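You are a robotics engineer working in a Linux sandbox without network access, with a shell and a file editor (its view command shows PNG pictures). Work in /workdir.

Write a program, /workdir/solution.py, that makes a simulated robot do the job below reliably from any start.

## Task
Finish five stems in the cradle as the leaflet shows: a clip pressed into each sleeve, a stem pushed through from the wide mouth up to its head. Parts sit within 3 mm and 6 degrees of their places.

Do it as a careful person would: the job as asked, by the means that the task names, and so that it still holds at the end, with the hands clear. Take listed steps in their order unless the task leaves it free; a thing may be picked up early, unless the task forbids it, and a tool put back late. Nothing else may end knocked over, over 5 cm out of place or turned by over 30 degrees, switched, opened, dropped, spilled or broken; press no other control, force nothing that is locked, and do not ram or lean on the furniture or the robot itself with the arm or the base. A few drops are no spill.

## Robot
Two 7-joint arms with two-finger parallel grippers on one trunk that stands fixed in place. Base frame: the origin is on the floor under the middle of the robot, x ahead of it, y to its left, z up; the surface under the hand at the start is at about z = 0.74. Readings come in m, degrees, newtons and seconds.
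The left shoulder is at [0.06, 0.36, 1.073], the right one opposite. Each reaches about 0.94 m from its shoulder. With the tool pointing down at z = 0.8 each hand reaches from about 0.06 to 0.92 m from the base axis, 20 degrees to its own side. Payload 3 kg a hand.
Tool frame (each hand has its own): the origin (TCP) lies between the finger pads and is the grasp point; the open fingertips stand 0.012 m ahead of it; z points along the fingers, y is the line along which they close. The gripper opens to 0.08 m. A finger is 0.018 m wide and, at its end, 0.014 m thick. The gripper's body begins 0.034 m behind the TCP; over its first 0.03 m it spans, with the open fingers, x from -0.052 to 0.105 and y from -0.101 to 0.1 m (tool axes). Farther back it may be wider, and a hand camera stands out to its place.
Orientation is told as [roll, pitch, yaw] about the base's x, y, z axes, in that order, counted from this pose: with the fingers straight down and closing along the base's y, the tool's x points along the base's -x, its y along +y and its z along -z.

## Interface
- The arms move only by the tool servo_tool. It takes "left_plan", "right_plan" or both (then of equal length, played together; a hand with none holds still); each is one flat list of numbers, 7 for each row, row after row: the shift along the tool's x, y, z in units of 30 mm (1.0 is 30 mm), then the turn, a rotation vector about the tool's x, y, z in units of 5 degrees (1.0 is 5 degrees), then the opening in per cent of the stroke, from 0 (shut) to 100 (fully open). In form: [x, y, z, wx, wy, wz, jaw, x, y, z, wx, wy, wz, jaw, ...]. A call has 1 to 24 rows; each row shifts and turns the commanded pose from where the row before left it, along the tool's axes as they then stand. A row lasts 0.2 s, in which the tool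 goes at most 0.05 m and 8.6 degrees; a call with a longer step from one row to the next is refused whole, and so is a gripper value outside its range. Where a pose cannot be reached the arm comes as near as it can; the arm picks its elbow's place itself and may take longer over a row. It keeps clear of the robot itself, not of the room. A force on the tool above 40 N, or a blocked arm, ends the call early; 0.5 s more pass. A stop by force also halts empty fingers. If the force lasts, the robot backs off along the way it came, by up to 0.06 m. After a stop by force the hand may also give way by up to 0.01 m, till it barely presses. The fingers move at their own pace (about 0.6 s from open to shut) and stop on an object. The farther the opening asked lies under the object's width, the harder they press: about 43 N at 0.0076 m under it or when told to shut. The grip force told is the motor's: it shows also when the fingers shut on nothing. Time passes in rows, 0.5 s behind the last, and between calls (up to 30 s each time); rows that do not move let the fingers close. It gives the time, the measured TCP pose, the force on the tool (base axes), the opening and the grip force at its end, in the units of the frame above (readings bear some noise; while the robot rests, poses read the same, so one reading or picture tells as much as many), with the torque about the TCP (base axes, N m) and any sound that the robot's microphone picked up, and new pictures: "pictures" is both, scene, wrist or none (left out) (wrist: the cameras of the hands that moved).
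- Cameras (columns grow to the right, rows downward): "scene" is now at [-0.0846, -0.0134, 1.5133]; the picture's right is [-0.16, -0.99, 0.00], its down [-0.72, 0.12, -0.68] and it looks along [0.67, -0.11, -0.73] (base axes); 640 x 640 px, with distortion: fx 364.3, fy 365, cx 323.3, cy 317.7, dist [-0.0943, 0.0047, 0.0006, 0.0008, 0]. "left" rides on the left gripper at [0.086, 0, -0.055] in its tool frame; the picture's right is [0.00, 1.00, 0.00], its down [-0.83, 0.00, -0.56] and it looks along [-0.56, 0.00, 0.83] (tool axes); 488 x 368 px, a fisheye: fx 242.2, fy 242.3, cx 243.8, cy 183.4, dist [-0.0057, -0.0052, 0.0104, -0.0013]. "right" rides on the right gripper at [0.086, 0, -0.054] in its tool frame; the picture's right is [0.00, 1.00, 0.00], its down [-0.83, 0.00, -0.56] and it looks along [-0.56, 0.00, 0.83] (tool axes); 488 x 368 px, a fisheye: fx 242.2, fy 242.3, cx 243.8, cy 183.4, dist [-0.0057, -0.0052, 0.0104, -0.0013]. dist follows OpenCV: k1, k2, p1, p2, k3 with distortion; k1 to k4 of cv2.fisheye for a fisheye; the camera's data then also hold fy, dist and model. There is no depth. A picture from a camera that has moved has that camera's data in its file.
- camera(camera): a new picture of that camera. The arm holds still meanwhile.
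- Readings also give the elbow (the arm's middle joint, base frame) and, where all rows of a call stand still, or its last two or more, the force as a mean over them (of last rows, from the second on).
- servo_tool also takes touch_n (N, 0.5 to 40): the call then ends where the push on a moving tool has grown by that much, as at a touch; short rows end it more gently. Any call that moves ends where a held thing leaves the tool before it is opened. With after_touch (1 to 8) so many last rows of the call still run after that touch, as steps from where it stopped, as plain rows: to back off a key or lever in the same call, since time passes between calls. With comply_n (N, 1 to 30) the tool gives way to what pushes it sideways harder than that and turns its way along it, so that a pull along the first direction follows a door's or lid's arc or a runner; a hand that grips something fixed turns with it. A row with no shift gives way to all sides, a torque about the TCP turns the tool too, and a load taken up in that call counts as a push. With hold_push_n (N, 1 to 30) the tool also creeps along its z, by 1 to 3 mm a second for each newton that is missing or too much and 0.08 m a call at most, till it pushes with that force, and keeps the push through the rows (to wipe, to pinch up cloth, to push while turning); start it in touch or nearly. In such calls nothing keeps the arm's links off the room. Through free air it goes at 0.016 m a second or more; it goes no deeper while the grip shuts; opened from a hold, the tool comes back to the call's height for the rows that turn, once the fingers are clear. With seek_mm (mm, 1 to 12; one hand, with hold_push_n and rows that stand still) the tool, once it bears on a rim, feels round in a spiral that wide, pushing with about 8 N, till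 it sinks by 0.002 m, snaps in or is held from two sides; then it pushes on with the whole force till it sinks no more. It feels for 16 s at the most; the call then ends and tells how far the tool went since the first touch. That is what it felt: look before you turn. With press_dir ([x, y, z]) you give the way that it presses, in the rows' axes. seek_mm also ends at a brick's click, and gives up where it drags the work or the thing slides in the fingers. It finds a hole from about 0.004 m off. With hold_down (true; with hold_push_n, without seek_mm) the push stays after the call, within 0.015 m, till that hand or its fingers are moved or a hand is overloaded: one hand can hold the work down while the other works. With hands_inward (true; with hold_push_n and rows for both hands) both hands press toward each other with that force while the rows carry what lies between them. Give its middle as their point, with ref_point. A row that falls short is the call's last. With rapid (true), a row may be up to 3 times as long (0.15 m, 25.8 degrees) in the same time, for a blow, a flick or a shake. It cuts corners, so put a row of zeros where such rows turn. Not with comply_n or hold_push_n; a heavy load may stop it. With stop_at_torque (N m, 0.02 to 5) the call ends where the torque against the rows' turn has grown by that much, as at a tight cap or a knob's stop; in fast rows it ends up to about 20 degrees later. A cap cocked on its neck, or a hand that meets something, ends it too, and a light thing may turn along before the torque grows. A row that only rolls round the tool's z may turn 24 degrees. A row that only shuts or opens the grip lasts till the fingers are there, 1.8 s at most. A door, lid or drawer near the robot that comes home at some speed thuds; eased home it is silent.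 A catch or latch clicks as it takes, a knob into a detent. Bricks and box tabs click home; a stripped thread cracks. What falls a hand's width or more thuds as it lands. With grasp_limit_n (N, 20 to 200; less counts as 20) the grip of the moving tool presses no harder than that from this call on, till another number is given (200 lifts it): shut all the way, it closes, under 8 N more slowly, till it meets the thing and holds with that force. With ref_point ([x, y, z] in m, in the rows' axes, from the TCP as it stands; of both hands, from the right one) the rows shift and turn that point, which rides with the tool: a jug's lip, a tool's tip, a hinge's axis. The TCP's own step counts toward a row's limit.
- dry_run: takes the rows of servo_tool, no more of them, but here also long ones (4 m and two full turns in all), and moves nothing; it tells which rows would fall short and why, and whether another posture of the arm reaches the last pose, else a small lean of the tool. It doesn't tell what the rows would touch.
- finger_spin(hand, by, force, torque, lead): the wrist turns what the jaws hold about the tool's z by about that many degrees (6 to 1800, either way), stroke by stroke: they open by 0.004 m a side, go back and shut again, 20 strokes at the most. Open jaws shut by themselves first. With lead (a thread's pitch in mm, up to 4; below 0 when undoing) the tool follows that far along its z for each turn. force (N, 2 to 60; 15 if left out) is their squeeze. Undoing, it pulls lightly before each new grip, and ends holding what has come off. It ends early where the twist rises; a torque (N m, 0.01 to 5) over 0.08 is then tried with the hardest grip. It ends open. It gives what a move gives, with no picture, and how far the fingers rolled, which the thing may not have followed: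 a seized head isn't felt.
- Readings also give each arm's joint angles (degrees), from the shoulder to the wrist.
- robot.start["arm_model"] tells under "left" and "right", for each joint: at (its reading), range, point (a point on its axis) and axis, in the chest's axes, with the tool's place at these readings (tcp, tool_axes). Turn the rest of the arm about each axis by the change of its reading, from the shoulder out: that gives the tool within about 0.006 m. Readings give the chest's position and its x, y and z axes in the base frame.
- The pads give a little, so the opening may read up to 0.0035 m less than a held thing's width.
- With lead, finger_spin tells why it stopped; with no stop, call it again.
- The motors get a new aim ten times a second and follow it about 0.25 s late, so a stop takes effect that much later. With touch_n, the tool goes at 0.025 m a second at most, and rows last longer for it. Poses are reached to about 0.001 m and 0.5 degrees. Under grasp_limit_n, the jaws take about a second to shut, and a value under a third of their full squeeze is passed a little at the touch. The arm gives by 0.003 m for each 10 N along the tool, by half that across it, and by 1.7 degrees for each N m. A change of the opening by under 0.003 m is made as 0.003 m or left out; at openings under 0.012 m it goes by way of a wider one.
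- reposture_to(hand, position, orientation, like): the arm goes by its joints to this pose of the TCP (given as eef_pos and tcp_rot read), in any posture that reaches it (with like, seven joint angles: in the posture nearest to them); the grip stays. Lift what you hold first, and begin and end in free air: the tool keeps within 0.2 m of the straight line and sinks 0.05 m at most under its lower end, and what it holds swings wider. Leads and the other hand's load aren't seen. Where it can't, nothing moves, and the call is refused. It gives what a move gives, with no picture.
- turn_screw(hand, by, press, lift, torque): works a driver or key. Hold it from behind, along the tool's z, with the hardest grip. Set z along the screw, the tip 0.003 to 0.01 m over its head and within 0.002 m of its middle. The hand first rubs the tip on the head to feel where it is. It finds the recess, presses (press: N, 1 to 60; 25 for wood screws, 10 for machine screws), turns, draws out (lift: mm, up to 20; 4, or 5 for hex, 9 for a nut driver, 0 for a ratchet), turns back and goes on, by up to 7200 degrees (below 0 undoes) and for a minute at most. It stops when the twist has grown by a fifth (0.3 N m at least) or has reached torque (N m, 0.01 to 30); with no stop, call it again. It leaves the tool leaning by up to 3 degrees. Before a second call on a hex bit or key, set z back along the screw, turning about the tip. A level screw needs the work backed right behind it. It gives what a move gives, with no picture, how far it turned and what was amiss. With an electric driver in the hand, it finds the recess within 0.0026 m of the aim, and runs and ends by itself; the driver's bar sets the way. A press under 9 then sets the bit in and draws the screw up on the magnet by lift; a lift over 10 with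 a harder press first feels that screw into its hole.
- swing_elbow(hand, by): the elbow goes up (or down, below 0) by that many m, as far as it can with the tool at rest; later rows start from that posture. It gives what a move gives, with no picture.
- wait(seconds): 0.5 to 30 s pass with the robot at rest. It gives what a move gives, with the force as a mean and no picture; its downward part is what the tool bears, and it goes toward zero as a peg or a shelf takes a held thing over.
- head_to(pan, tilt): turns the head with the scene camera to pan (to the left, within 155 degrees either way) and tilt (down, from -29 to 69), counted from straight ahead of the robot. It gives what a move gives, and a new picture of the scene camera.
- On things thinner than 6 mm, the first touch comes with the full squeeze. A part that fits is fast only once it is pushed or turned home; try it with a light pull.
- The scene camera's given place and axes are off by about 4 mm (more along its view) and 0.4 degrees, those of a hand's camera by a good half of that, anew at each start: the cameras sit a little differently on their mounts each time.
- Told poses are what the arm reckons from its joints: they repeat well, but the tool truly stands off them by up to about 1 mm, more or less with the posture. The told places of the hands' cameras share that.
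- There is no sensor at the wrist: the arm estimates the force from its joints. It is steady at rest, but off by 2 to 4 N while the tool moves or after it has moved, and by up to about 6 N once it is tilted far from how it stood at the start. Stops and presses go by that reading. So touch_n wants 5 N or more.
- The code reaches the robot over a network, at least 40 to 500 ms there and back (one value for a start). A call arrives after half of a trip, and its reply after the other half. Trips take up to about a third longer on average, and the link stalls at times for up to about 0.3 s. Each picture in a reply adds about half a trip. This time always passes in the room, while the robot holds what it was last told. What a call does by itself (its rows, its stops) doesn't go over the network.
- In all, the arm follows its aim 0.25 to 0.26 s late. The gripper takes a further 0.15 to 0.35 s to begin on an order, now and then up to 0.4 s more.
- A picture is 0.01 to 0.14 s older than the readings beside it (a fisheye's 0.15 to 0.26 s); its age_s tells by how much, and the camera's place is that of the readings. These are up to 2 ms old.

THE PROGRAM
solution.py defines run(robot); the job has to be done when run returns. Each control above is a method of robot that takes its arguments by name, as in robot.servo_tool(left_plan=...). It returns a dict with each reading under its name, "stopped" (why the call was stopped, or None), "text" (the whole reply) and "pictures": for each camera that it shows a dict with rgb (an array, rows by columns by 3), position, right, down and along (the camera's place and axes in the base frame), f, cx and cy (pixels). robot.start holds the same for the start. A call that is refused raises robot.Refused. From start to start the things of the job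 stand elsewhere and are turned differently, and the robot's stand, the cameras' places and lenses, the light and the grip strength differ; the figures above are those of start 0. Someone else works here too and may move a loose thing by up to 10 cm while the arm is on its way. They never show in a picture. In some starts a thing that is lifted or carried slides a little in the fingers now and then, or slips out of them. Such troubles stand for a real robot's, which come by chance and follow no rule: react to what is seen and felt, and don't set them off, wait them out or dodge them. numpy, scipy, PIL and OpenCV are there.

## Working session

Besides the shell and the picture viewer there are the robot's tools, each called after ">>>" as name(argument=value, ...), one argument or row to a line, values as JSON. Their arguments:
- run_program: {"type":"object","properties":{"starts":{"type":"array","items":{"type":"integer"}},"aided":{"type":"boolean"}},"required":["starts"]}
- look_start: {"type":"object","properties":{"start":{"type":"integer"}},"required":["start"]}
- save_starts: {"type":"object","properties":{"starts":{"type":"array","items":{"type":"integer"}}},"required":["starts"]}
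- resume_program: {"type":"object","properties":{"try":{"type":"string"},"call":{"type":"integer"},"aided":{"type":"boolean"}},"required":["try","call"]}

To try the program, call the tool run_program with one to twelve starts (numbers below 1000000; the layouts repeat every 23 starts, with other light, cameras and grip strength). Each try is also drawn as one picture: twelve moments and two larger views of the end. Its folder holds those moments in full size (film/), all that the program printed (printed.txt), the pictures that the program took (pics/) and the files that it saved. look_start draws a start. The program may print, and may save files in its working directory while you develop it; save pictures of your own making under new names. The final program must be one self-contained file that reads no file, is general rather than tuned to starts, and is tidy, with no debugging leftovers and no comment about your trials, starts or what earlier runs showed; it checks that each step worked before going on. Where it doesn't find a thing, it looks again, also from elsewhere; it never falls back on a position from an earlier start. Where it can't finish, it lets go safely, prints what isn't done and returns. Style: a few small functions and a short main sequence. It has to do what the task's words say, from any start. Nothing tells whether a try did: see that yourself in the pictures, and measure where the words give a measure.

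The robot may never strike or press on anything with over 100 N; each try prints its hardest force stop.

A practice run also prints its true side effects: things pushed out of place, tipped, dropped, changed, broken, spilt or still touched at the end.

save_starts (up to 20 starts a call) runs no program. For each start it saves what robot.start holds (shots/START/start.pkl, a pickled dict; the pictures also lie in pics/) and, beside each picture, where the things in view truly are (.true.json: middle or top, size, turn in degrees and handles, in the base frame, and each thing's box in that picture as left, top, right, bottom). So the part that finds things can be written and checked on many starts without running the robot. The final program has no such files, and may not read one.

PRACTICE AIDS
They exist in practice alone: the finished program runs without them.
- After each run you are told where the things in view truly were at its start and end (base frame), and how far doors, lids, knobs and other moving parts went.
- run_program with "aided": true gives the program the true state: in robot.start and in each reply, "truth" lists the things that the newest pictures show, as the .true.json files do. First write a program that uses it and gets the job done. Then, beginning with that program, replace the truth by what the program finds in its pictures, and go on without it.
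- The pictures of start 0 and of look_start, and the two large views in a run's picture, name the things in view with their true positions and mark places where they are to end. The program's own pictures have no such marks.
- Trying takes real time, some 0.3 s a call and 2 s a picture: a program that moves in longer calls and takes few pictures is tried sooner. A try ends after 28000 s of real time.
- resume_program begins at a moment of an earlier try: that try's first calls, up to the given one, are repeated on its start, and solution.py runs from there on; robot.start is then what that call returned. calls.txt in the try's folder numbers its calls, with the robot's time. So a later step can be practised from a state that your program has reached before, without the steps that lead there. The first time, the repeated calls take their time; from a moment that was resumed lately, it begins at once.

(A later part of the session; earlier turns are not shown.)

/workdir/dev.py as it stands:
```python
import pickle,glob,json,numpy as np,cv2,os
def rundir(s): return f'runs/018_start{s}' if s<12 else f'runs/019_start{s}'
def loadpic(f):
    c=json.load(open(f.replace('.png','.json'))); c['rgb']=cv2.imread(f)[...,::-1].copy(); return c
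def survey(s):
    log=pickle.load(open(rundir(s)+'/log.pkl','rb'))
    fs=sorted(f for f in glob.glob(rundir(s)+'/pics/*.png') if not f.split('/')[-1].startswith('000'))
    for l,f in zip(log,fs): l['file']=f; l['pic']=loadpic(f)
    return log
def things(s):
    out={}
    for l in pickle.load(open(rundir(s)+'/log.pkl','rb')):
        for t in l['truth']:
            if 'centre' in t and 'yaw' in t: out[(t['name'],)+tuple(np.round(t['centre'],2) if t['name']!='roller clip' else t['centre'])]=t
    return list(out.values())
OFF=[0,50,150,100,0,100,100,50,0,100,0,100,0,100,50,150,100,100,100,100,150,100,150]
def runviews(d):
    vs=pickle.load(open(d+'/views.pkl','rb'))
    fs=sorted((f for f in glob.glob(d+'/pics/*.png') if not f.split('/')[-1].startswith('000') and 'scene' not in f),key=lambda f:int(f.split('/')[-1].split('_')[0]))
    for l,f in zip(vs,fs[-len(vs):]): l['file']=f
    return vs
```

```bash
cd /workdir && cat src/h_stems.py src/i_main.py src/z_dev.py; cat tmp/cp.py | cut -c1-300
```

```text
# ---------------------------------------------------------------- stems

MOUTH, ALONG = np.array([-34.0, 0, 0]), np.array([1.0, 0, 0])
READY = 228


def look_at_stem(rig, hand, stem, along, sides):
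    """A picture of a place on a stem, with the camera so far to one of its sides."""
    view = rig.look_at(stem.at([along, 0, 0]), grid((0, 45, 90), sides, (135, 160)) @ turn('z', stem.yaw).T, [hand])
    if not view:
        raise Mishap
    return view


def meet(view, point, origin, normal):
    """Where the camera's ray through the point meets a plane."""
    return view.place + (point - view.place) * ((origin - view.place) @ normal) / ((point - view.place) @ normal)


def triangulate(above, side, shaft, point):
    """Where a point of a stem is that one view shows: the other view's line of the shaft tells its height."""
    line = side.fit(shaft, [0, 15, 7], side.unlike_stem)
    if line.score < 0.3:
        raise Mishap
    return meet(above, point, side.place, np.cross(line.p - side.place, heading(line.yaw)))


def plan_stem(rig, stem, sleeve, doubt):
    """The best grasp. Its goal is home, unless the arm's reach makes the hand let go short of that."""
    room = Room(rig.bench.heights(stem), doubt)
    stages = [(STEM_GRASPS, stem)] + [(STEM_HOLDS, stem_in(sleeve, short, -3)) for short in range(235, 110, -15)]
    home = room.cheapest([rig.right], stem, *stages, (STEM_HOLDS, stem_in(sleeve, 12)), (STEM_HOLDS, stem_in(sleeve, 0, 14)))
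    goal = stem_in(sleeve, 0, -0.5 - home.end[1][2] / 14)
    moves = [replace(home, goal=goal, end=(home.end[0] + goal.p - home.goal.p, home.end[1]))]
    for short in (30, 45, 60, 75, 90, 105):
        move = room.cheapest([rig.right], stem, *stages, (STEM_HOLDS, stem_in(sleeve, short, -1.5)))
        moves.append(replace(move, cost=move.cost + 6 + (short / 70) ** 4))
    return min(moves, key=cost_of)


def choose_stem(rig, sleeve, doubt):
    """Looks at the loose stems afresh, and gives the one that is easiest to take, and its roll."""
    bench = rig.bench
    middle = np.median([stem.at([70, 0, 0]) for stem in bench.loose('stem')], axis=0)
    above = rig.look_down(middle + np.random.uniform(-15, 15, 3) * doubt, [200, 230, 260], [rig.right])
    bench.things = [thing for thing in bench.things if thing.kind != 'stem']
    bench.note(bench.stems(above, 0.52 - 0.04 * doubt) if above else [])
    if not bench.loose('stem'):
        return None, 0
    stem = min(bench.loose('stem'), key=lambda stem: min(plan_stem(rig, stem, sleeve, doubt).cost, 50)
               - stem.p[1] / 30 + 3 * doubt * np.random.random())
    side = look_at_stem(rig, rig.right, stem, 30, (-115, 115))
    stem.p = triangulate(above, side, Thing('shaft', stem.at([88, 0, 0]), stem.yaw), stem.p)
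    seen = fit_stem(side, fit_stem(side, stem, [14, 0, 0]), [2, 2, 1])
    stem.p = stem.at([stem.local(seen.p)[0], 0, (REST_HEIGHT - stem.p[2]) * (abs(REST_HEIGHT - stem.p[2]) < 2.5)])
    return (stem, roll_of(above, stem) and roll_of(side, seen)) if seen.score > 0.3 else (None, 0)


def roll_stem(rig, stem, rolled):
    """Rolls a stem towards its freer side under the shut fingers' tip, till it next lies flat."""
    level_tip = PRESSES[PRESSES.cost == 0]
    others = [stem.local(other.p)[1] for other in rig.bench.loose('stem') if other is not stem]
    travel = 5.5 * (4 - rolled if min(others, key=abs, default=2 - rolled) < 0 else -(rolled or 4))
    stages = [(level_tip, replace(stem, p=stem.at([85, aside, 2.5]))) for aside in (-travel / 4, travel * 3 / 4)]
    move = Room(rig.bench.heights(stem)).cheapest([rig.right], stem, *stages)
    if move.cost < np.inf:
        drag(rig, replace(move, goal=stem))


def fetch_stem(rig, sleeve):
    """Gets a stem into the right hand, with its head flat between the jaws."""
    hand = rig.right
    for doubt in np.arange(0, 3, 0.25):
        if not rig.bench.loose('stem'):
            rig.note_all(rig.sweep(np.random.uniform(-40, 40, 3), 220))
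            continue
        stem, rolled = choose_stem(rig, sleeve, doubt)
        move = stem and plan_stem(rig, stem, sleeve, doubt)
        if stem and (rolled or move.cost == np.inf):
            roll_stem(rig, stem, rolled)
        elif stem and take(rig, move):
            if abs(hand.gap - 10.3) < 1.3:
                return move
            hand.lower(move.start[0])
            hand.let_go()
            rig.bench.note([stem])
            roll_stem(rig, stem, 2)
    raise Unfinished('no stem could be taken')


def swing_stem(hand, p, angles):
    """Lifts a stem till its cord hangs free, turns it clear of the leaflet, and lays the cord out on the way down to p."""
    high = np.r_[min(hand.aim[0], 660), hand.aim[1], TABLE + 175]
    turned = np.r_[hand.reach(high, angles)[1], angles[1:]]
    way = [(np.r_[hand.aim[:2], high[2]], hand.angles), (high, hand.angles), (high, turned),
           (np.r_[p[:2], high[2]] - 60 * heading(angles[0]), turned)]
    return (hand.follow(way, step=25, swing=4, rest=1) and hand.holds()
            and hand.go(p + 12 * UP, step=15, rest=1) and hand.lower(p))


def sight_tip(rig, roll, sleeve):
    """Looks at the stem that is held ready with the other hand's camera: its tip's hinge and end, as they stand to the sleeve."""
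    expected = stem_in(sleeve, READY)
    above, side = views = [look_at_stem(rig, rig.left, expected, 200, sides) for sides in ((0, -20, 20), (-115, 115))]
    rig.park(rig.left)
    landmarks = [view.fit(sleeve, [3, 3, 0]) for view in views]
    for view, seen in zip(views, landmarks):
        view.place = view.place + sleeve.p - seen.p
    line = above.fit(Thing('shaft', expected.at([140, 0, 0]), expected.yaw), [0, 15, 5], above.unlike_stem)
    tip = max((above.fit(Thing('tip', line.at([63, 0, 0]), line.yaw + bend), [12, 0, 8], above.warmth)
               for bend in range(-72, 73, 12)), key=score_of)
    hinge = triangulate(above, side, line, tip.p)
    if min(map(score_of, [line, tip] + landmarks)) < 0.3 or np.linalg.norm(hinge - expected.at([203, 0, 0])) > 22:
        raise Mishap
    return hinge, meet(above, tip.at([22, 0, 0]), hinge, turn('ZX', [expected.yaw, roll])[:, 2])


def enter(rig, move, sleeve):
    """Lines the held stem up with the sleeve, and leads its hinged tip into the mouth; False if it catches."""
    hand = move.hand
    hinge, end = sight_tip(rig, move.end[1][2], sleeve)
    straighten = Rotation.align_vectors([heading(sleeve.yaw)], [hinge - move.held().p])[0].as_matrix()
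    angles = angles_of(straighten @ attitude(hand.angles), hand.angles[0])
    bent = unit(straighten @ (end - hinge)) @ turn('z', sleeve.yaw)
    way = straighten @ (hand.p - hinge) + sleeve.at(MOUTH - [30 * bent, 18 * bent, 16 * unit(bent + ALONG), 11 * ALONG, -25 * ALONG])
    hand.go(way[0], angles, step=5)
    hand.settle(way[0], 0.6)
    return hand.follow([(p + hand.aim - hand.p, angles) for p in way[1:]], step=3, touch_n=7)


def thread(rig, move, sleeve, start):
    """Pushes the held stem through to its goal. It rides a little low, lest it lift the sleeve off its seat."""
    hand, forward = move.hand, heading(sleeve.yaw)
    for _ in range(3):
        if enter(rig, move, sleeve):
            near = move.goal.p - 12 * forward + hand.p - move.held().p
            if hand.go(near + hand.aim - hand.p - 0.5 * UP, touch_n=7):
                hand.settle(near, 0.6)
                hand.go(hand.aim + 16 * forward, touch_n=7)
                return
        if not hand.go(start, step=8, rest=1) or not hand.holds():
            break
    raise Mishap


def sight_head(rig, sleeve, short):
    """The stem that is in a sleeve, how far its head still is from the mouth, and whether it lies flat."""
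    view = rig.look_down(stem_in(sleeve, short).at([15, 0, 0]), [120, 150, 190])
    seen, stem = view.fit(sleeve, [3, 3, 2]), stem_in(sleeve, short)
    for reach in ([20, 2, 0], [2, 2, 1]):
        stem = fit_stem(view, stem, reach, seen)
    if min(stem.score, seen.score) < 0.4 or apart(seen.p, sleeve.p) > 3.5:
        raise Unfinished('a stem is not seen to lie in its sleeve')
    return stem, -stem_in(seen).local(stem.p)[0], roll_of(view, stem) == 0


def push_home(rig, sleeve, stem):
    """Pushes the stem on with a fingertip, till its head is felt to meet the sleeve."""
    behind = replace(stem, p=stem.at([-6, 0, 0]))
    move = Room(rig.bench.heights()).cheapest([rig.right, rig.left], stem, (PUSHES, behind), (PUSHES, stem_in(sleeve, 3)))
    hand, (p, angles) = move.hand, move.start
    if move.cost < np.inf and rig.travel(hand, p, angles, jaw=0) and hand.lower(p):
        hand.go(hand.aim + move.end[0] - p + 7 * heading(sleeve.yaw), touch_n=6)
        hand.go(hand.p - 3 * heading(sleeve.yaw))
        hand.rise(25, step=10)


def put_back(rig, move, start):
    """Draws a held stem out of the sleeve, and lays it where it was taken."""
    hand = move.hand
    if hand.holds():
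        hand.go(np.r_[start[:2], hand.aim[2]], step=8)
        swing_stem(hand, *move.start)
    hand.let_go()
    rig.bench.note([move.part])


def release_stem(rig, move, sleeve):
    """Lets go of a threaded stem; gives it as it lies and how short it is. If it has rolled over, it is gripped again."""
    hand, p, angles, held = move.hand, move.hand.p, move.hand.angles, move.held()
    hand.grip(17)
    hand.go(hand.aim - 25 * hand.axes[:, 2], step=8)
    stem, short, flat = sight_head(rig, sleeve, -stem_in(sleeve).local(held.p)[0])
    if not flat:
        p = p + held.local(stem.p)[0] * heading(sleeve.yaw)
        if rig.travel(hand, p, angles, jaw=19) and hand.lower(p):
            hand.grip(0)
        raise Mishap
    return stem, short


def insert_stem(rig, stations):
    """Pushes a stem through the sleeve of the first of these stations, till its head is seen to be home."""
    sleeve = stations[0].sleeve
    move = fetch_stem(rig, sleeve)
    start = move.end[0] + stem_in(sleeve, READY).p - move.goal.p
    try:
        if not swing_stem(move.hand, start, move.end[1]):
            raise Mishap
        thread(rig, move, sleeve, start)
        stem, short = release_stem(rig, move, sleeve)
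    except Mishap:
        put_back(rig, move, start)
        raise
    for _ in range(3):
        if short > 1.8:
            push_home(rig, sleeve, stem)
            stem, short, _ = sight_head(rig, sleeve, 0)
    if short > 2.5:
        raise Unfinished('a stem does not go home')
    stations[0].stem = True


# ---------------------------------------------------------------- the job

STEPS = {'sleeve': seat_sleeve, 'clip': press_clip, 'stem': insert_stem}


def missing(bench):
    """For each kind of part that is not yet in everywhere, in the leaflet's order: the stations that lack it."""
    lacking = {kind: [station for station in bench.stations if not getattr(station, kind)] for kind in STEPS}
    return {kind: stations for kind, stations in lacking.items() if stations}


def assemble(rig):
    mishaps = 0
    while todo := missing(rig.bench):
        kind = next(iter(todo))
        try:
            STEPS[kind](rig, todo[kind])
            if kind == 'clip' and kind not in missing(rig.bench):
                check_sleeves(rig)
        except Mishap:
            mishaps += 1
            if mishaps > 15:
                raise Unfinished(f'the {kind} step keeps going wrong')
            recover(rig)


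def run(robot):
    rig = Rig(robot)
    try:
        rig.survey()
        assemble(rig)
    except Unfinished as trouble:
        undone = ', '.join(f'{len(stations)} {kind}(s)' for kind, stations in missing(rig.bench).items())
        print(f'Not finished: {trouble}. Not in place: {undone or "all parts"}.')
    for hand in sorted(rig.hands, key=lambda hand: hand.p[2]):
        if hand.holds():
            lay_down(rig, hand)
        rig.park(hand)


# ================================================================ DEV ONLY
import pickle, time, base64, zlib
np.set_printoptions(precision=1, suppress=True, linewidth=170)
DEV = dict(calls=0, truth=[], log=[], views=[], notes=[])
def note(*a):
    DEV['notes'].append(f"[{DEV['calls']}] " + ' '.join(map(str, a)))
def say(*a):
    note(*a); print(DEV['notes'][-1])
class Proxy:
    def __init__(self, robot):
        self.r = robot; self.start = robot.start; self.Refused = robot.Refused
    def __getattr__(self, name):
        f = getattr(self.r, name)
        def call(**k):
            reply = f(**k); DEV['calls'] += 1
            if name == 'camera':
                DEV['truth'] = reply.get('truth') or []
                DEV['views'].append(dict(call=DEV['calls'], hand=k['camera'], truth=DEV['truth'], tag=DEV.get('tag')))
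            else:
                h = 'left' if 'left_plan' in k else 'right'
                heard = [l for l in reply['text'].split('\n') if 'heard' in l or 'reach' in l]
                note(h[0], len(k.get(h + '_plan', [])) // 7, np.array(reply[h + '_eef_pos']) * 1000, np.array(reply[h + '_tcp_rot']), 'F', np.array(reply[h + '_contact_force']),
                     'gap %.1f' % (reply[h + '_finger_gap'] * 1000), {a: b for a, b in k.items() if 'plan' not in a} or '', reply['stopped'] or '', heard or '')
            return reply
        return call
TRUE_NAME = dict(slee='bare sleeve', clip='roller clip', stem='bare stem')
def true_of(part):
    ts = [t for t in DEV['truth'] if t['name'] == TRUE_NAME[part.kind[:4]]]
    if not ts: return None
    mid = part.at([101.5, 0, 0]) if part.kind == 'stem' else part.p
    t = min(ts, key=lambda t: apart(np.array(t['centre']) * 1000, mid))
    return Thing(part.kind, np.array(t['centre']) * 1000, t['yaw'], t)
def versus(part):
    t = true_of(part)
    if t is None: return f'{part.kind} {part.p} {part.yaw:.0f} s{part.score:.2f} no truth'
    return f'{part.kind} {part.p} {part.yaw:.0f} s{part.score:.2f} err {part.p - t.p} {wrap(part.yaw - t.yaw):.0f}'
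_look = Hand.look
def _logged_look(self):
    v = _look(self); DEV['views'][-1].update(gap=self.gap, offset=self.camera_offset, camera_place=self.camera_place, camera_axes=self.camera_axes); return v
Hand.look = _logged_look
def dump():
    open('notes.txt', 'w').write('\n'.join(DEV['notes'])); pickle.dump(DEV['views'], open('views.pkl', 'wb'))
def traced(name, describe, loud=False, tag=None):
    f = globals()[name]
    def g(*a, **k):
        if tag: DEV['tag'] = tag(*a)
        t0 = time.time()
        try: r = f(*a, **k)
        except Mishap: say('## MISHAP in', name); raise
        (say if loud else note)('##', name, describe(r, *a), f'{time.time() - t0:.0f}s')
        if tag: DEV['tag'] = None
        return r
    globals()[name] = g
traced('inspect', lambda r, rig, part, *a: versus(r[0]) + ' ' + r[1].name if r[0] else f'GONE {part.kind} {part.p} {part.score:.2f}', tag=lambda rig, part, *a: part.kind[:4])
traced('plan', lambda m, rig, part, goals, *a: f'{m.cost:.1f} {m.hand.name} {m.grasp.angles} o{m.grasp.opening:.0f} -> {"GOAL" if m.goal in goals else m.goal.kind} {m.goal.p} {m.goal.yaw:.0f}')
traced('take', lambda r, rig, m: f'{r} gap {m.hand.gap:.1f}')
traced('in_hand', lambda r, view, m: versus(r) + f' shift {m.goal.local(r.p - view.tcp + m.end[0])}')
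traced('seat_sleeve', lambda r, rig, ss: ' '.join(f'{versus(s.sleeve)} true {true_of(s.sleeve) and true_of(s.sleeve).p}' for s in ss if s.sleeve))
traced('press_clip', lambda r, rig, ss: ' '.join(f'snap {s.seat.p}' for s in ss if s.clip))
traced('insert_stem', lambda *a: 'done')
traced('recover', lambda *a: '')
traced('check_sleeves', lambda r, rig: str([s.sleeve and s.seat.local(s.sleeve.p)[:2].round(1).tolist() for s in rig.bench.stations]))
STEPS.update(sleeve=seat_sleeve, clip=press_clip, stem=insert_stem)
def tr(name, near):
    ts = [t for t in DEV['truth'] if t['name'] == name]
    if not ts: return 'none'
    t = min(ts, key=lambda t: np.linalg.norm(np.array(t.get('pivot', t['centre'])) * 1000 - near))
    return f"{np.array(t['pivot']) * 1000} bend {t['now']} ax {t['axis']}" if 'pivot' in t else f"{np.array(t['centre']) * 1000} y{t['yaw']} t{t['tilt']} z{t['foot_top_z']}"
def allstems():
    return ' | '.join(f"{(np.array(t['centre'])*1000).round().astype(int)} y{t['yaw']:.0f} t{t['tilt']}" for t in sorted([t for t in DEV['truth'] if t['name'] == 'bare stem'], key=lambda t: -t['centre'][1]))
traced('choose_stem', lambda r, rig, *a: f"n{len(rig.bench.loose('stem'))} " + (f"mid {r[0].at([101.5, 0, 0])} {r[0].yaw:.1f} s{r[0].score:.2f} rolled {r[1]}" if r[0] else 'NONE') + f" true {allstems()}", tag=lambda *a: 'stem')
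traced('fetch_stem', lambda m, rig, sl: f"{m.cost:.1f} {m.end[1]} short {-stem_in(sl).local(m.goal.p)[0]:.0f}")
traced('roll_stem', lambda r, rig, s, n: f'{n}')
traced('put_back', lambda *a: '')
traced('swing_stem', lambda r, *a: f'{r}')
traced('thread', lambda r, rig, m, sl, *a: f'held {stem_in(sl).local(m.held().p)}')
traced('enter', lambda r, *a: f'{r}')
traced('sight_tip', lambda r, *a: f"{r[0]} {r[1]} true {tr('white tip', r[0])} | {tr('bare stem', r[0] - [0, 101, 0])} | {tr('bare sleeve', a[2].p)} bend {wrap(bearing(r[1] - r[0]) - 90):.0f}", tag=lambda *a: 'held')
traced('sight_head', lambda r, rig, sl, *a: f"short {r[1]:.1f} flat {r[2]} mid {r[0].at([101.5, 0, 0])} {r[0].yaw:.1f} s{r[0].score:.2f} true {tr('bare stem', r[0].at([101.5, 0, 0]))} sleeve {tr('bare sleeve', sl.p)}", tag=lambda *a: 'head')
def checkpoint(rig):
    B = rig.bench; tup = lambda t: t and (t.kind, t.p, float(t.yaw), float(t.score))
    st = dict(hands=[{k: v for k, v in h.__dict__.items() if k != 'robot'} for h in rig.hands], cradle=tup(B.cradle),
              things=list(map(tup, B.things)), stations=[(tup(s.seat), tup(s.sleeve), s.clip, s.stem) for s in B.stations], leaflet=B.leaflet, fixed=B.fixed, in_the_way=B.in_the_way, calls=DEV['calls'])
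    open(f"cp_{DEV['calls']}.txt", 'w').write(base64.b64encode(zlib.compress(pickle.dumps(st), 9)).decode())
def restore(robot, text):
    st = pickle.loads(zlib.decompress(base64.b64decode(text))); rig = Rig.__new__(Rig); rig.hands = []
    for d in st['hands']:
        h = Hand.__new__(Hand); h.snaps = 0; h.__dict__.update(d); h.robot = robot; rig.hands.append(h)
    rig.left, rig.right = rig.hands; rig.bench = B = Bench(); B.cradle = Thing(*st['cradle']); DEV['calls'] = st['calls']
    B.things = [Thing(*t) for t in st['things']]
    if 'stations' in st: B.stations = [Station(Thing(*a), b and Thing(*b), c, d) for a, b, c, d in st['stations']]
    else:
        sl = sorted([Thing(*t) for t in st['seated'] if t[0] == 'sleeve'], key=lambda t: -t.p[0])
        B.stations = [Station(Thing('sleeve', B.cradle.at([x, 0, 35.5]), B.cradle.yaw + 90), replace(s, p=s.p + 0.5 * UP), True) for x, s in zip((90, 45, 0, -45, -90), sl)]
    B.leaflet, B.fixed, B.in_the_way = st['leaflet'], st['fixed'], st['in_the_way']
    return rig

_missing = missing
def missing(bench):
    if 'rig' in DEV and not any(h.holds() for h in DEV['rig'].hands) and DEV.get('cp') != DEV['calls']: checkpoint(DEV['rig']); DEV['cp'] = DEV['calls']
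    return _missing(bench)
_Rig_init = Rig.__init__
def _init(self, robot):
    if 'CP' in globals():
        self.__dict__.update(restore(robot, CP).__dict__); self.survey = lambda: None
        for k in self.hands: k.read(robot.start); k.sync()
    else: _Rig_init(self, robot)
    DEV['rig'] = self
Rig.__init__ = _init
_run = run
def run(robot):
    t0 = time.time()
    try: _run(Proxy(robot))
    finally:
        if DEV.get('final', True) and 'rig' in DEV:
            try:
                DEV['rig'].look_down(DEV['rig'].bench.cradle.at([0, 30, 0]), [220, 250]); DEV['rig'].park(DEV['rig'].left); DEV['rig'].park(DEV['rig'].right)
                for n in ('bare sleeve', 'roller clip', 'bare stem'):
                    note('## END', n, ' | '.join(f"{(np.array(t['centre'])*1000).round().astype(int)} y{t['yaw']:.0f} t{t['tilt']}" for t in sorted([t for t in DEV['truth'] if t['name'] == n], key=lambda t: -t['centre'][0])))
            except Exception as e: note('## END failed', e)
        say('## real', int(time.time() - t0)); dump()
_press = Hand.press
def _logged_press(self):
    p0 = self.p; r = _press(self); note('## press', r, p0); return r
Hand.press = _logged_press
traced('drag', lambda r, rig, m: '')
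CP = 'eNrs2A10nWVhB/DblpaNAgYPA5koEQV7+NBYGfJRvC+fKU1br0WgWEqTtim3kLa3SSrfGHQpLQuYyeXYgR4ioMJwhwyBcdhY7sbXQOeizPHhZKF4FMFpPOqYG8Luk6TIWvpxzn2f95x7/OWcHzmc5D55783N/9//27PbDYv2zI19XFGe0Te12LZ6eVd5cXlG+L/dVretai/37dbRvqK7+qlr5fL2csukvj/oKq5Z17G8vbPct9/qdatKl3xgybI1ne0fWLWuo3tlW2dn2yXlvj2XdLYvW7O6q7tz3b
```

```bash
cd /workdir && ls runs | tail -12; ls runs/036*; grep "##" runs/036*/notes.txt | cut -c1-330; cat sub.py tv.py
```

```text
028_start3
029_start3
030_start0
030_start14
030_start2
030_start6
031_start14
032_start14
033_start14
034_start14
035_start14
036_start14
calls.txt
cp_467.txt
cp_519.txt
cp_555.txt
cp_601.txt
cp_643.txt
cp_687.txt
cp_811.txt
cp_856.txt
cp_896.txt
film
film.png
notes.txt
pics
printed.txt
solution.py
views.pkl
[474] ## choose_stem n4 mid [ 797.8 -196.9  755. ] -2.3 s0.56 rolled 0 true [ 797 -199  755] y-2 t0 | [ 794 -234  755] y-4 t0 | [ 791 -270  755] y-5 t0 | [ 787 -306  755] y-6 t0 | [ 784 -341  755] y-8 t0 12s
[480] ## take True gap 10.9 8s
[480] ## fetch_stem 4.1 [ 90.2 -20.  -12. ] short -0 20s
[487] ## swing_stem True 24s
[495] ## sight_tip [862.9 -90.7 775. ] [864.2 -68.7 775.3] true [ 888. -317.  755.] bend 8.0 ax [0.0, 0.0, 1.0] | [ 862. -193.  776.] y89.0 t13 z[0.77, 0.782] | [860. -18. 776.] y90.0 t0 z[0.767, 0.784] bend -3 22s
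[498] ## enter False 29s
[507] ## sight_tip [856.4 -87.5 778.9] [857.4 -66.1 779.2] true [ 888. -317.  755.] bend 8.0 ax [0.0, 0.0, 1.0] | [ 858. -193.  778.] y91.0 t12 z[0.77, 0.786] | [859. -20. 777.] y89.0 t2 z[0.767, 0.786] bend -3 19s
[509] ## enter True 27s
[513] ## thread held [-0.  -0.8  0.7] 73s
[519] ## sight_head short 1.1 flat True mid [859.6  35.7 775.5] 90.5 s0.58 true [860.  35. 774.] y90.0 t0 z[0.77, 0.778] sleeve [860. -16. 776.] y90.0 t0 z[0.767, 0.784] 4s
[519] ## insert_stem done 123s
[525] ## choose_stem n3 mid [ 794.5 -233.1  755. ] -4.3 s0.63 rolled 0 true [860  35 774] y90 t0 | [ 794 -234  755] y-4 t0 | [ 791 -270  755] y-5 t0 | [ 787 -306  755] y-6 t0 | [ 784 -341  755] y-8 t0 8s
[530] ## take True gap 10.9 7s
[530] ## fetch_stem 1.9 [ 90.4 -20.    0. ] short -0 16s
[536] ## swing_stem True 17s
[544] ## sight_tip [819.  -92.6 773.8] [833.7 -75.9 773.8] true none | [ 818. -194.  775.] y90.0 t0 z[0.771, 0.779] | [815. -18. 776.] y90.0 t0 z[0.767, 0.784] bend -41 26s
[546] ## enter True 35s
[549] ## thread held [ 1.3 -0.3 -0.8] 48s
[555] ## sight_head short 0.8 flat True mid [814.6  36.1 775.5] 90.7 s0.57 true [815.  35. 774.] y90.0 t0 z[0.77, 0.778] sleeve [815. -16. 776.] y90.0 t0 z[0.767, 0.784] 4s
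[555] ## insert_stem done 89s
[562] ## choose_stem n2 mid [ 791.5 -269.4  755. ] -5.2 s0.70 rolled 0 true [860  35 774] y90 t0 | [815  35 774] y90 t0 | [ 790 -270  755] y-5 t0 | [ 787 -305  755] y-5 t0 | [ 601 -323  744] y30 t0 8s
[568] ## take True gap 10.8 7s
[568] ## fetch_stem 2.0 [ 90.2 -26.    0. ] short -0 16s
[576] ## swing_stem True 16s
[584] ## MISHAP in sight_tip
[584] ## MISHAP in enter
[584] ## MISHAP in thread
[593] ## swing_stem True 19s
[595] ## put_back  22s
[595] ## MISHAP in insert_stem
[601] ## check_sleeves [[0.5, 0.9], [-0.6, 0.0], [-1.0, 0.6], [-1.0, -0.2], [-0.9, 1.1]] 4s
[601] ## recover  8s
[608] ## choose_stem n2 mid [ 789.8 -270.1  755. ] -5.4 s0.67 rolled 0 true [860  35 774] y90 t0 | [815  35 774] y90 t0 | [ 791 -270  755] y-6 t0 | [ 787 -305  755] y-5 t0 | [ 601 -323  744] y30 t0 8s
[615] ## take True gap 10.8 7s
[615] ## fetch_stem 2.0 [ 90.2 -26.    0. ] short -0 15s
[622] ## swing_stem True 14s
[630] ## sight_tip [771.4 -92.  775.1] [781.5 -72.4 775.1] true none | [ 771. -193.  776.] y90.0 t0 z[0.771, 0.781] | [770. -17. 776.] y90.0 t0 z[0.767, 0.784] bend -27 17s
[635] ## enter True 26s
[637] ## thread held [ 0.8 -0.1 -0.5] 34s
[643] ## sight_head short 0.4 flat True mid [769.7  36.1 775.5] 90.3 s0.52 true [770.  35. 774.] y90.0 t0 z[0.77, 0.778] sleeve [770. -16. 776.] y90.0 t0 z[0.767, 0.784] 4s
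[643] ## insert_stem done 69s
[650] ## choose_stem n1 mid [ 788.2 -304.4  755. ] -5.3 s0.67 rolled 0 true [860  35 774] y90 t0 | [815  35 774] y90 t0 | [770  35 774] y90 t0 | [ 787 -305  755] y-5 t0 | [ 601 -323  744] y30 t0 9s
[658] ## take True gap 10.8 11s
[658] ## fetch_stem 0.8 [ 90.2 -26.    0. ] short -0 20s
[665] ## swing_stem True 21s
[673] ## sight_tip [729.  -93.8 775.9] [739.9 -74.8 775.9] true [ 689. -273.  743.] bend -46.2 ax [0.01, 0.0, 1.0] | [ 727. -195.  776.] y89.0 t0 z[0.771, 0.78] | [725. -17. 776.] y90.0 t0 z[0.767, 0.784] bend -30 21s
[679] ## enter True 31s
[681] ## thread held [ 2.3  0.1 -0.1] 41s
[687] ## sight_head short 0.6 flat True mid [724.7  35.6 775.5] 90.6 s0.61 true [724.  35. 774.] y91.0 t0 z[0.77, 0.778] sleeve [725. -16. 776.] y91.0 t0 z[0.767, 0.784] 4s
[687] ## insert_stem done 89s
[720] ## choose_stem n1 NONE true [860  35 774] y90 t0 | [815  35 774] y90 t0 | [770  35 774] y90 t0 | [724  35 774] y91 t0 | [ 601 -323  744] y30 t0 13s
[727] ## choose_stem n1 NONE true [860  35 774] y90 t0 | [815  35 774] y90 t0 | [770  35 774] y90 t0 | [724  35 774] y91 t0 | [ 601 -323  744] y30 t0 7s
[734] ## choose_stem n1 NONE true [860  35 774] y90 t0 | [815  35 774] y90 t0 | [770  35 774] y90 t0 | [724  35 774] y91 t0 | [ 601 -323  744] y30 t0 7s
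[737] ## choose_stem n0 NONE true [860  35 774] y90 t0 | [815  35 774] y90 t0 | [770  35 774] y90 t0 | [724  35 774] y91 t0 | [ 601 -323  744] y30 t0 3s
[770] ## choose_stem n1 mid [ 601.4 -322.8  743.9] 30.0 s0.51 rolled 0 true [860  35 774] y90 t0 | [815  35 774] y90 t0 | [770  35 774] y90 t0 | [724  35 774] y91 t0 | [ 601 -323  744] y30 t0 11s
[777] ## take True gap 10.9 7s
[777] ## fetch_stem 2.1 [90.2 -7.  -2. ] short -0 114s
[787] ## swing_stem True 14s
[795] ## MISHAP in sight_tip
[795] ## MISHAP in enter
[795] ## MISHAP in thread
[804] ## swing_stem True 14s
[806] ## put_back  16s
[806] ## MISHAP in insert_stem
[811] ## check_sleeves [[0.5, 0.9], [-0.6, 0.0], [-1.0, 0.6], [-1.0, -0.2], [-0.9, 1.1]] 3s
[811] ## recover  6s
[818] ## choose_stem n1 mid [ 601.1 -322.1  743. ] 30.4 s0.64 rolled 0 true [860  35 774] y90 t0 | [815  35 774] y90 t0 | [770  35 774] y90 t0 | [724  35 774] y91 t0 | [ 600 -322  744] y30 t0 7s
[825] ## take True gap 10.9 7s
[825] ## fetch_stem 2.1 [90.2  0.   0. ] short -0 13s
[832] ## swing_stem True 12s
[840] ## MISHAP in sight_tip
[840] ## MISHAP in enter
[840] ## MISHAP in thread
[849] ## swing_stem True 13s
[851] ## put_back  15s
[851] ## MISHAP in insert_stem
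[856] ## check_sleeves [[0.5, 0.9], [-0.6, 0.0], [-1.0, 0.6], [-1.0, -0.2], [-0.9, 1.1]] 3s
[856] ## recover  6s
[863] ## choose_stem n1 mid [ 600.8 -321.7  743. ] 30.9 s0.63 rolled 0 true [860  35 774] y90 t0 | [815  35 774] y90 t0 | [770  35 774] y90 t0 | [724  35 774] y91 t0 | [ 600 -322  744] y31 t0 7s
[869] ## take True gap 10.9 6s
[869] ## fetch_stem 2.1 [90.2  0.   0. ] short -0 13s
[874] ## swing_stem True 11s
[882] ## MISHAP in sight_tip
[882] ## MISHAP in enter
[882] ## MISHAP in thread
[889] ## swing_stem True 12s
[891] ## put_back  14s
[891] ## MISHAP in insert_stem
[896] ## check_sleeves [[0.5, 0.9], [-0.6, 0.0], [-1.0, 0.6], [-1.0, -0.2], [-0.9, 1.1]] 3s
[896] ## recover  6s
[903] ## choose_stem n1 mid [ 597.5 -319.6  741.7] 31.2 s0.59 rolled 1 true [860  35 774] y90 t0 | [815  35 774] y90 t0 | [770  35 774] y90 t0 | [724  35 774] y91 t0 | [ 597 -320  743] y31 t45 7s
[909] ## drag  7s
[909] ## roll_stem 1 7s
[916] ## choose_stem n1 mid [ 594.8 -320.2  741.7] 31.0 s0.59 rolled 1 true [860  35 774] y90 t0 | [815  35 774] y90 t0 | [770  35 774] y90 t0 | [724  35 774] y91 t0 | [ 597 -320  743] y31 t45 6s
[922] ## drag  6s
[922] ## roll_stem 1 6s
[929] ## choose_stem n1 mid [ 597.3 -322.2  743.3] 31.2 s0.64 rolled 0 true [860  35 774] y90 t0 | [815  35 774] y90 t0 | [770  35 774] y90 t0 | [724  35 774] y91 t0 | [ 598 -323  744] y31 t0 6s
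[935] ## take True gap 10.9 6s
[935] ## fetch_stem 2.4 [90.2  0.   0. ] short -0 39s
[940] ## swing_stem True 11s
[948] ## sight_tip [682.6 -92.2 773.8] [686.1 -70.2 773.8] true none | [ 681. -193.  776.] y90.0 t1 z[0.771, 0.781] | [680. -17. 776.] y90.0 t0 z[0.767, 0.784] bend -9 15s
[951] ## enter True 22s
[953] ## thread held [ 4.4 -0.1 -1. ] 30s
[958] ## END bare sleeve [860 -16 776] y90 t0 | [815 -16 776] y90 t0 | [770 -16 776] y90 t0 | [725 -16 776] y91 t0 | [680 -17 776] y90 t0
[958] ## END roller clip [860 -14 784] y91 t0 | [815 -14 784] y92 t0 | [770 -14 784] y90 t0 | [725 -14 784] y91 t0 | [680 -15 784] y91 t0
[958] ## END bare stem [860  35 774] y90 t0 | [815  35 774] y90 t0 | [770  35 774] y90 t0 | [724  35 774] y91 t0 | [ 681 -193  776] y90 t1
[958] ## real 819
def sub(f,a,b,n=1):
    f='src/'+f if not f.startswith('src/') else f
    s=open(f).read(); assert a in s,(f,a); open(f,'w').write(s.replace(a,b) if n==0 else s.replace(a,b,n))
def between(f,a,b,new):
    f='src/'+f; s=open(f).read(); i=s.index(a); j=s.index(b,i) if b else len(s); open(f,'w').write(s[:i]+new+s[j:])
from dev import *
import time,types
exec(''.join(open(f).read() for f in ['src/a_geometry.py','src/b_vision.py']+(['src/c_find.py'] if os.path.exists('src/c_find.py') else [])))
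np.set_printoptions(precision=1,suppress=True,linewidth=170)
OFFS=pickle.load(open('tmp/offs.pkl','rb'))
_st={}
def fakehand(s,name,gap,off=None):
    if s not in _st: _st[s]=pickle.load(open(f'shots/{s}/start.pkl','rb'))
    st=_st[s]; p=np.array(st[name+'_eef_pos'])*1000; R=turn('xyz',st[name+'_tcp_rot'])@FINGERS_DOWN
    cp,ca=camera_pose(st['pictures'][name])
    return types.SimpleNamespace(camera_place=R.T@(cp-p),camera_axes=ca@R,gap=gap,camera_offset=OFFS[s,name] if off is None else off)
def mk(s,l,off=None): return View(l['pic'],fakehand(s,l['hand'],l['gap'],off))
def truth(l,name): return [Thing(name,np.array(t['centre'])*1000,t['yaw']) for t in l['truth'] if t['name']==name]
def rv(l): return View(loadpic(l['file']),types.SimpleNamespace(camera_place=l['camera_place'],camera_axes=l['camera_axes'],gap=l['gap'],camera_offset=l['offset']))
def patch(v,t,z,half=11,res=0.1,gamma=0.55):
    u=np.arange(-half,half,res); pl=t.at(level(-u,-u,0)); pl[...,2]=z
    im=cv2.remap(v.picture['rgb'],v.project(pl).astype(np.float32),None,cv2.INTER_CUBIC)[...,::-1]
    return (255*(im/255.)**gamma).astype(np.uint8).copy()
def sheet(ims,cols,out='tmp/m.png'):
    ims=list(ims)
    while len(ims)%cols: ims.append(ims[0]*0)
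    cv2.imwrite(out,np.vstack([np.hstack(ims[i:i+cols]) for i in range(0,len(ims),cols)]))
def label(im,txt): cv2.putText(im,txt,(2,12),0,0.42,(0,255,255),1); return im
```

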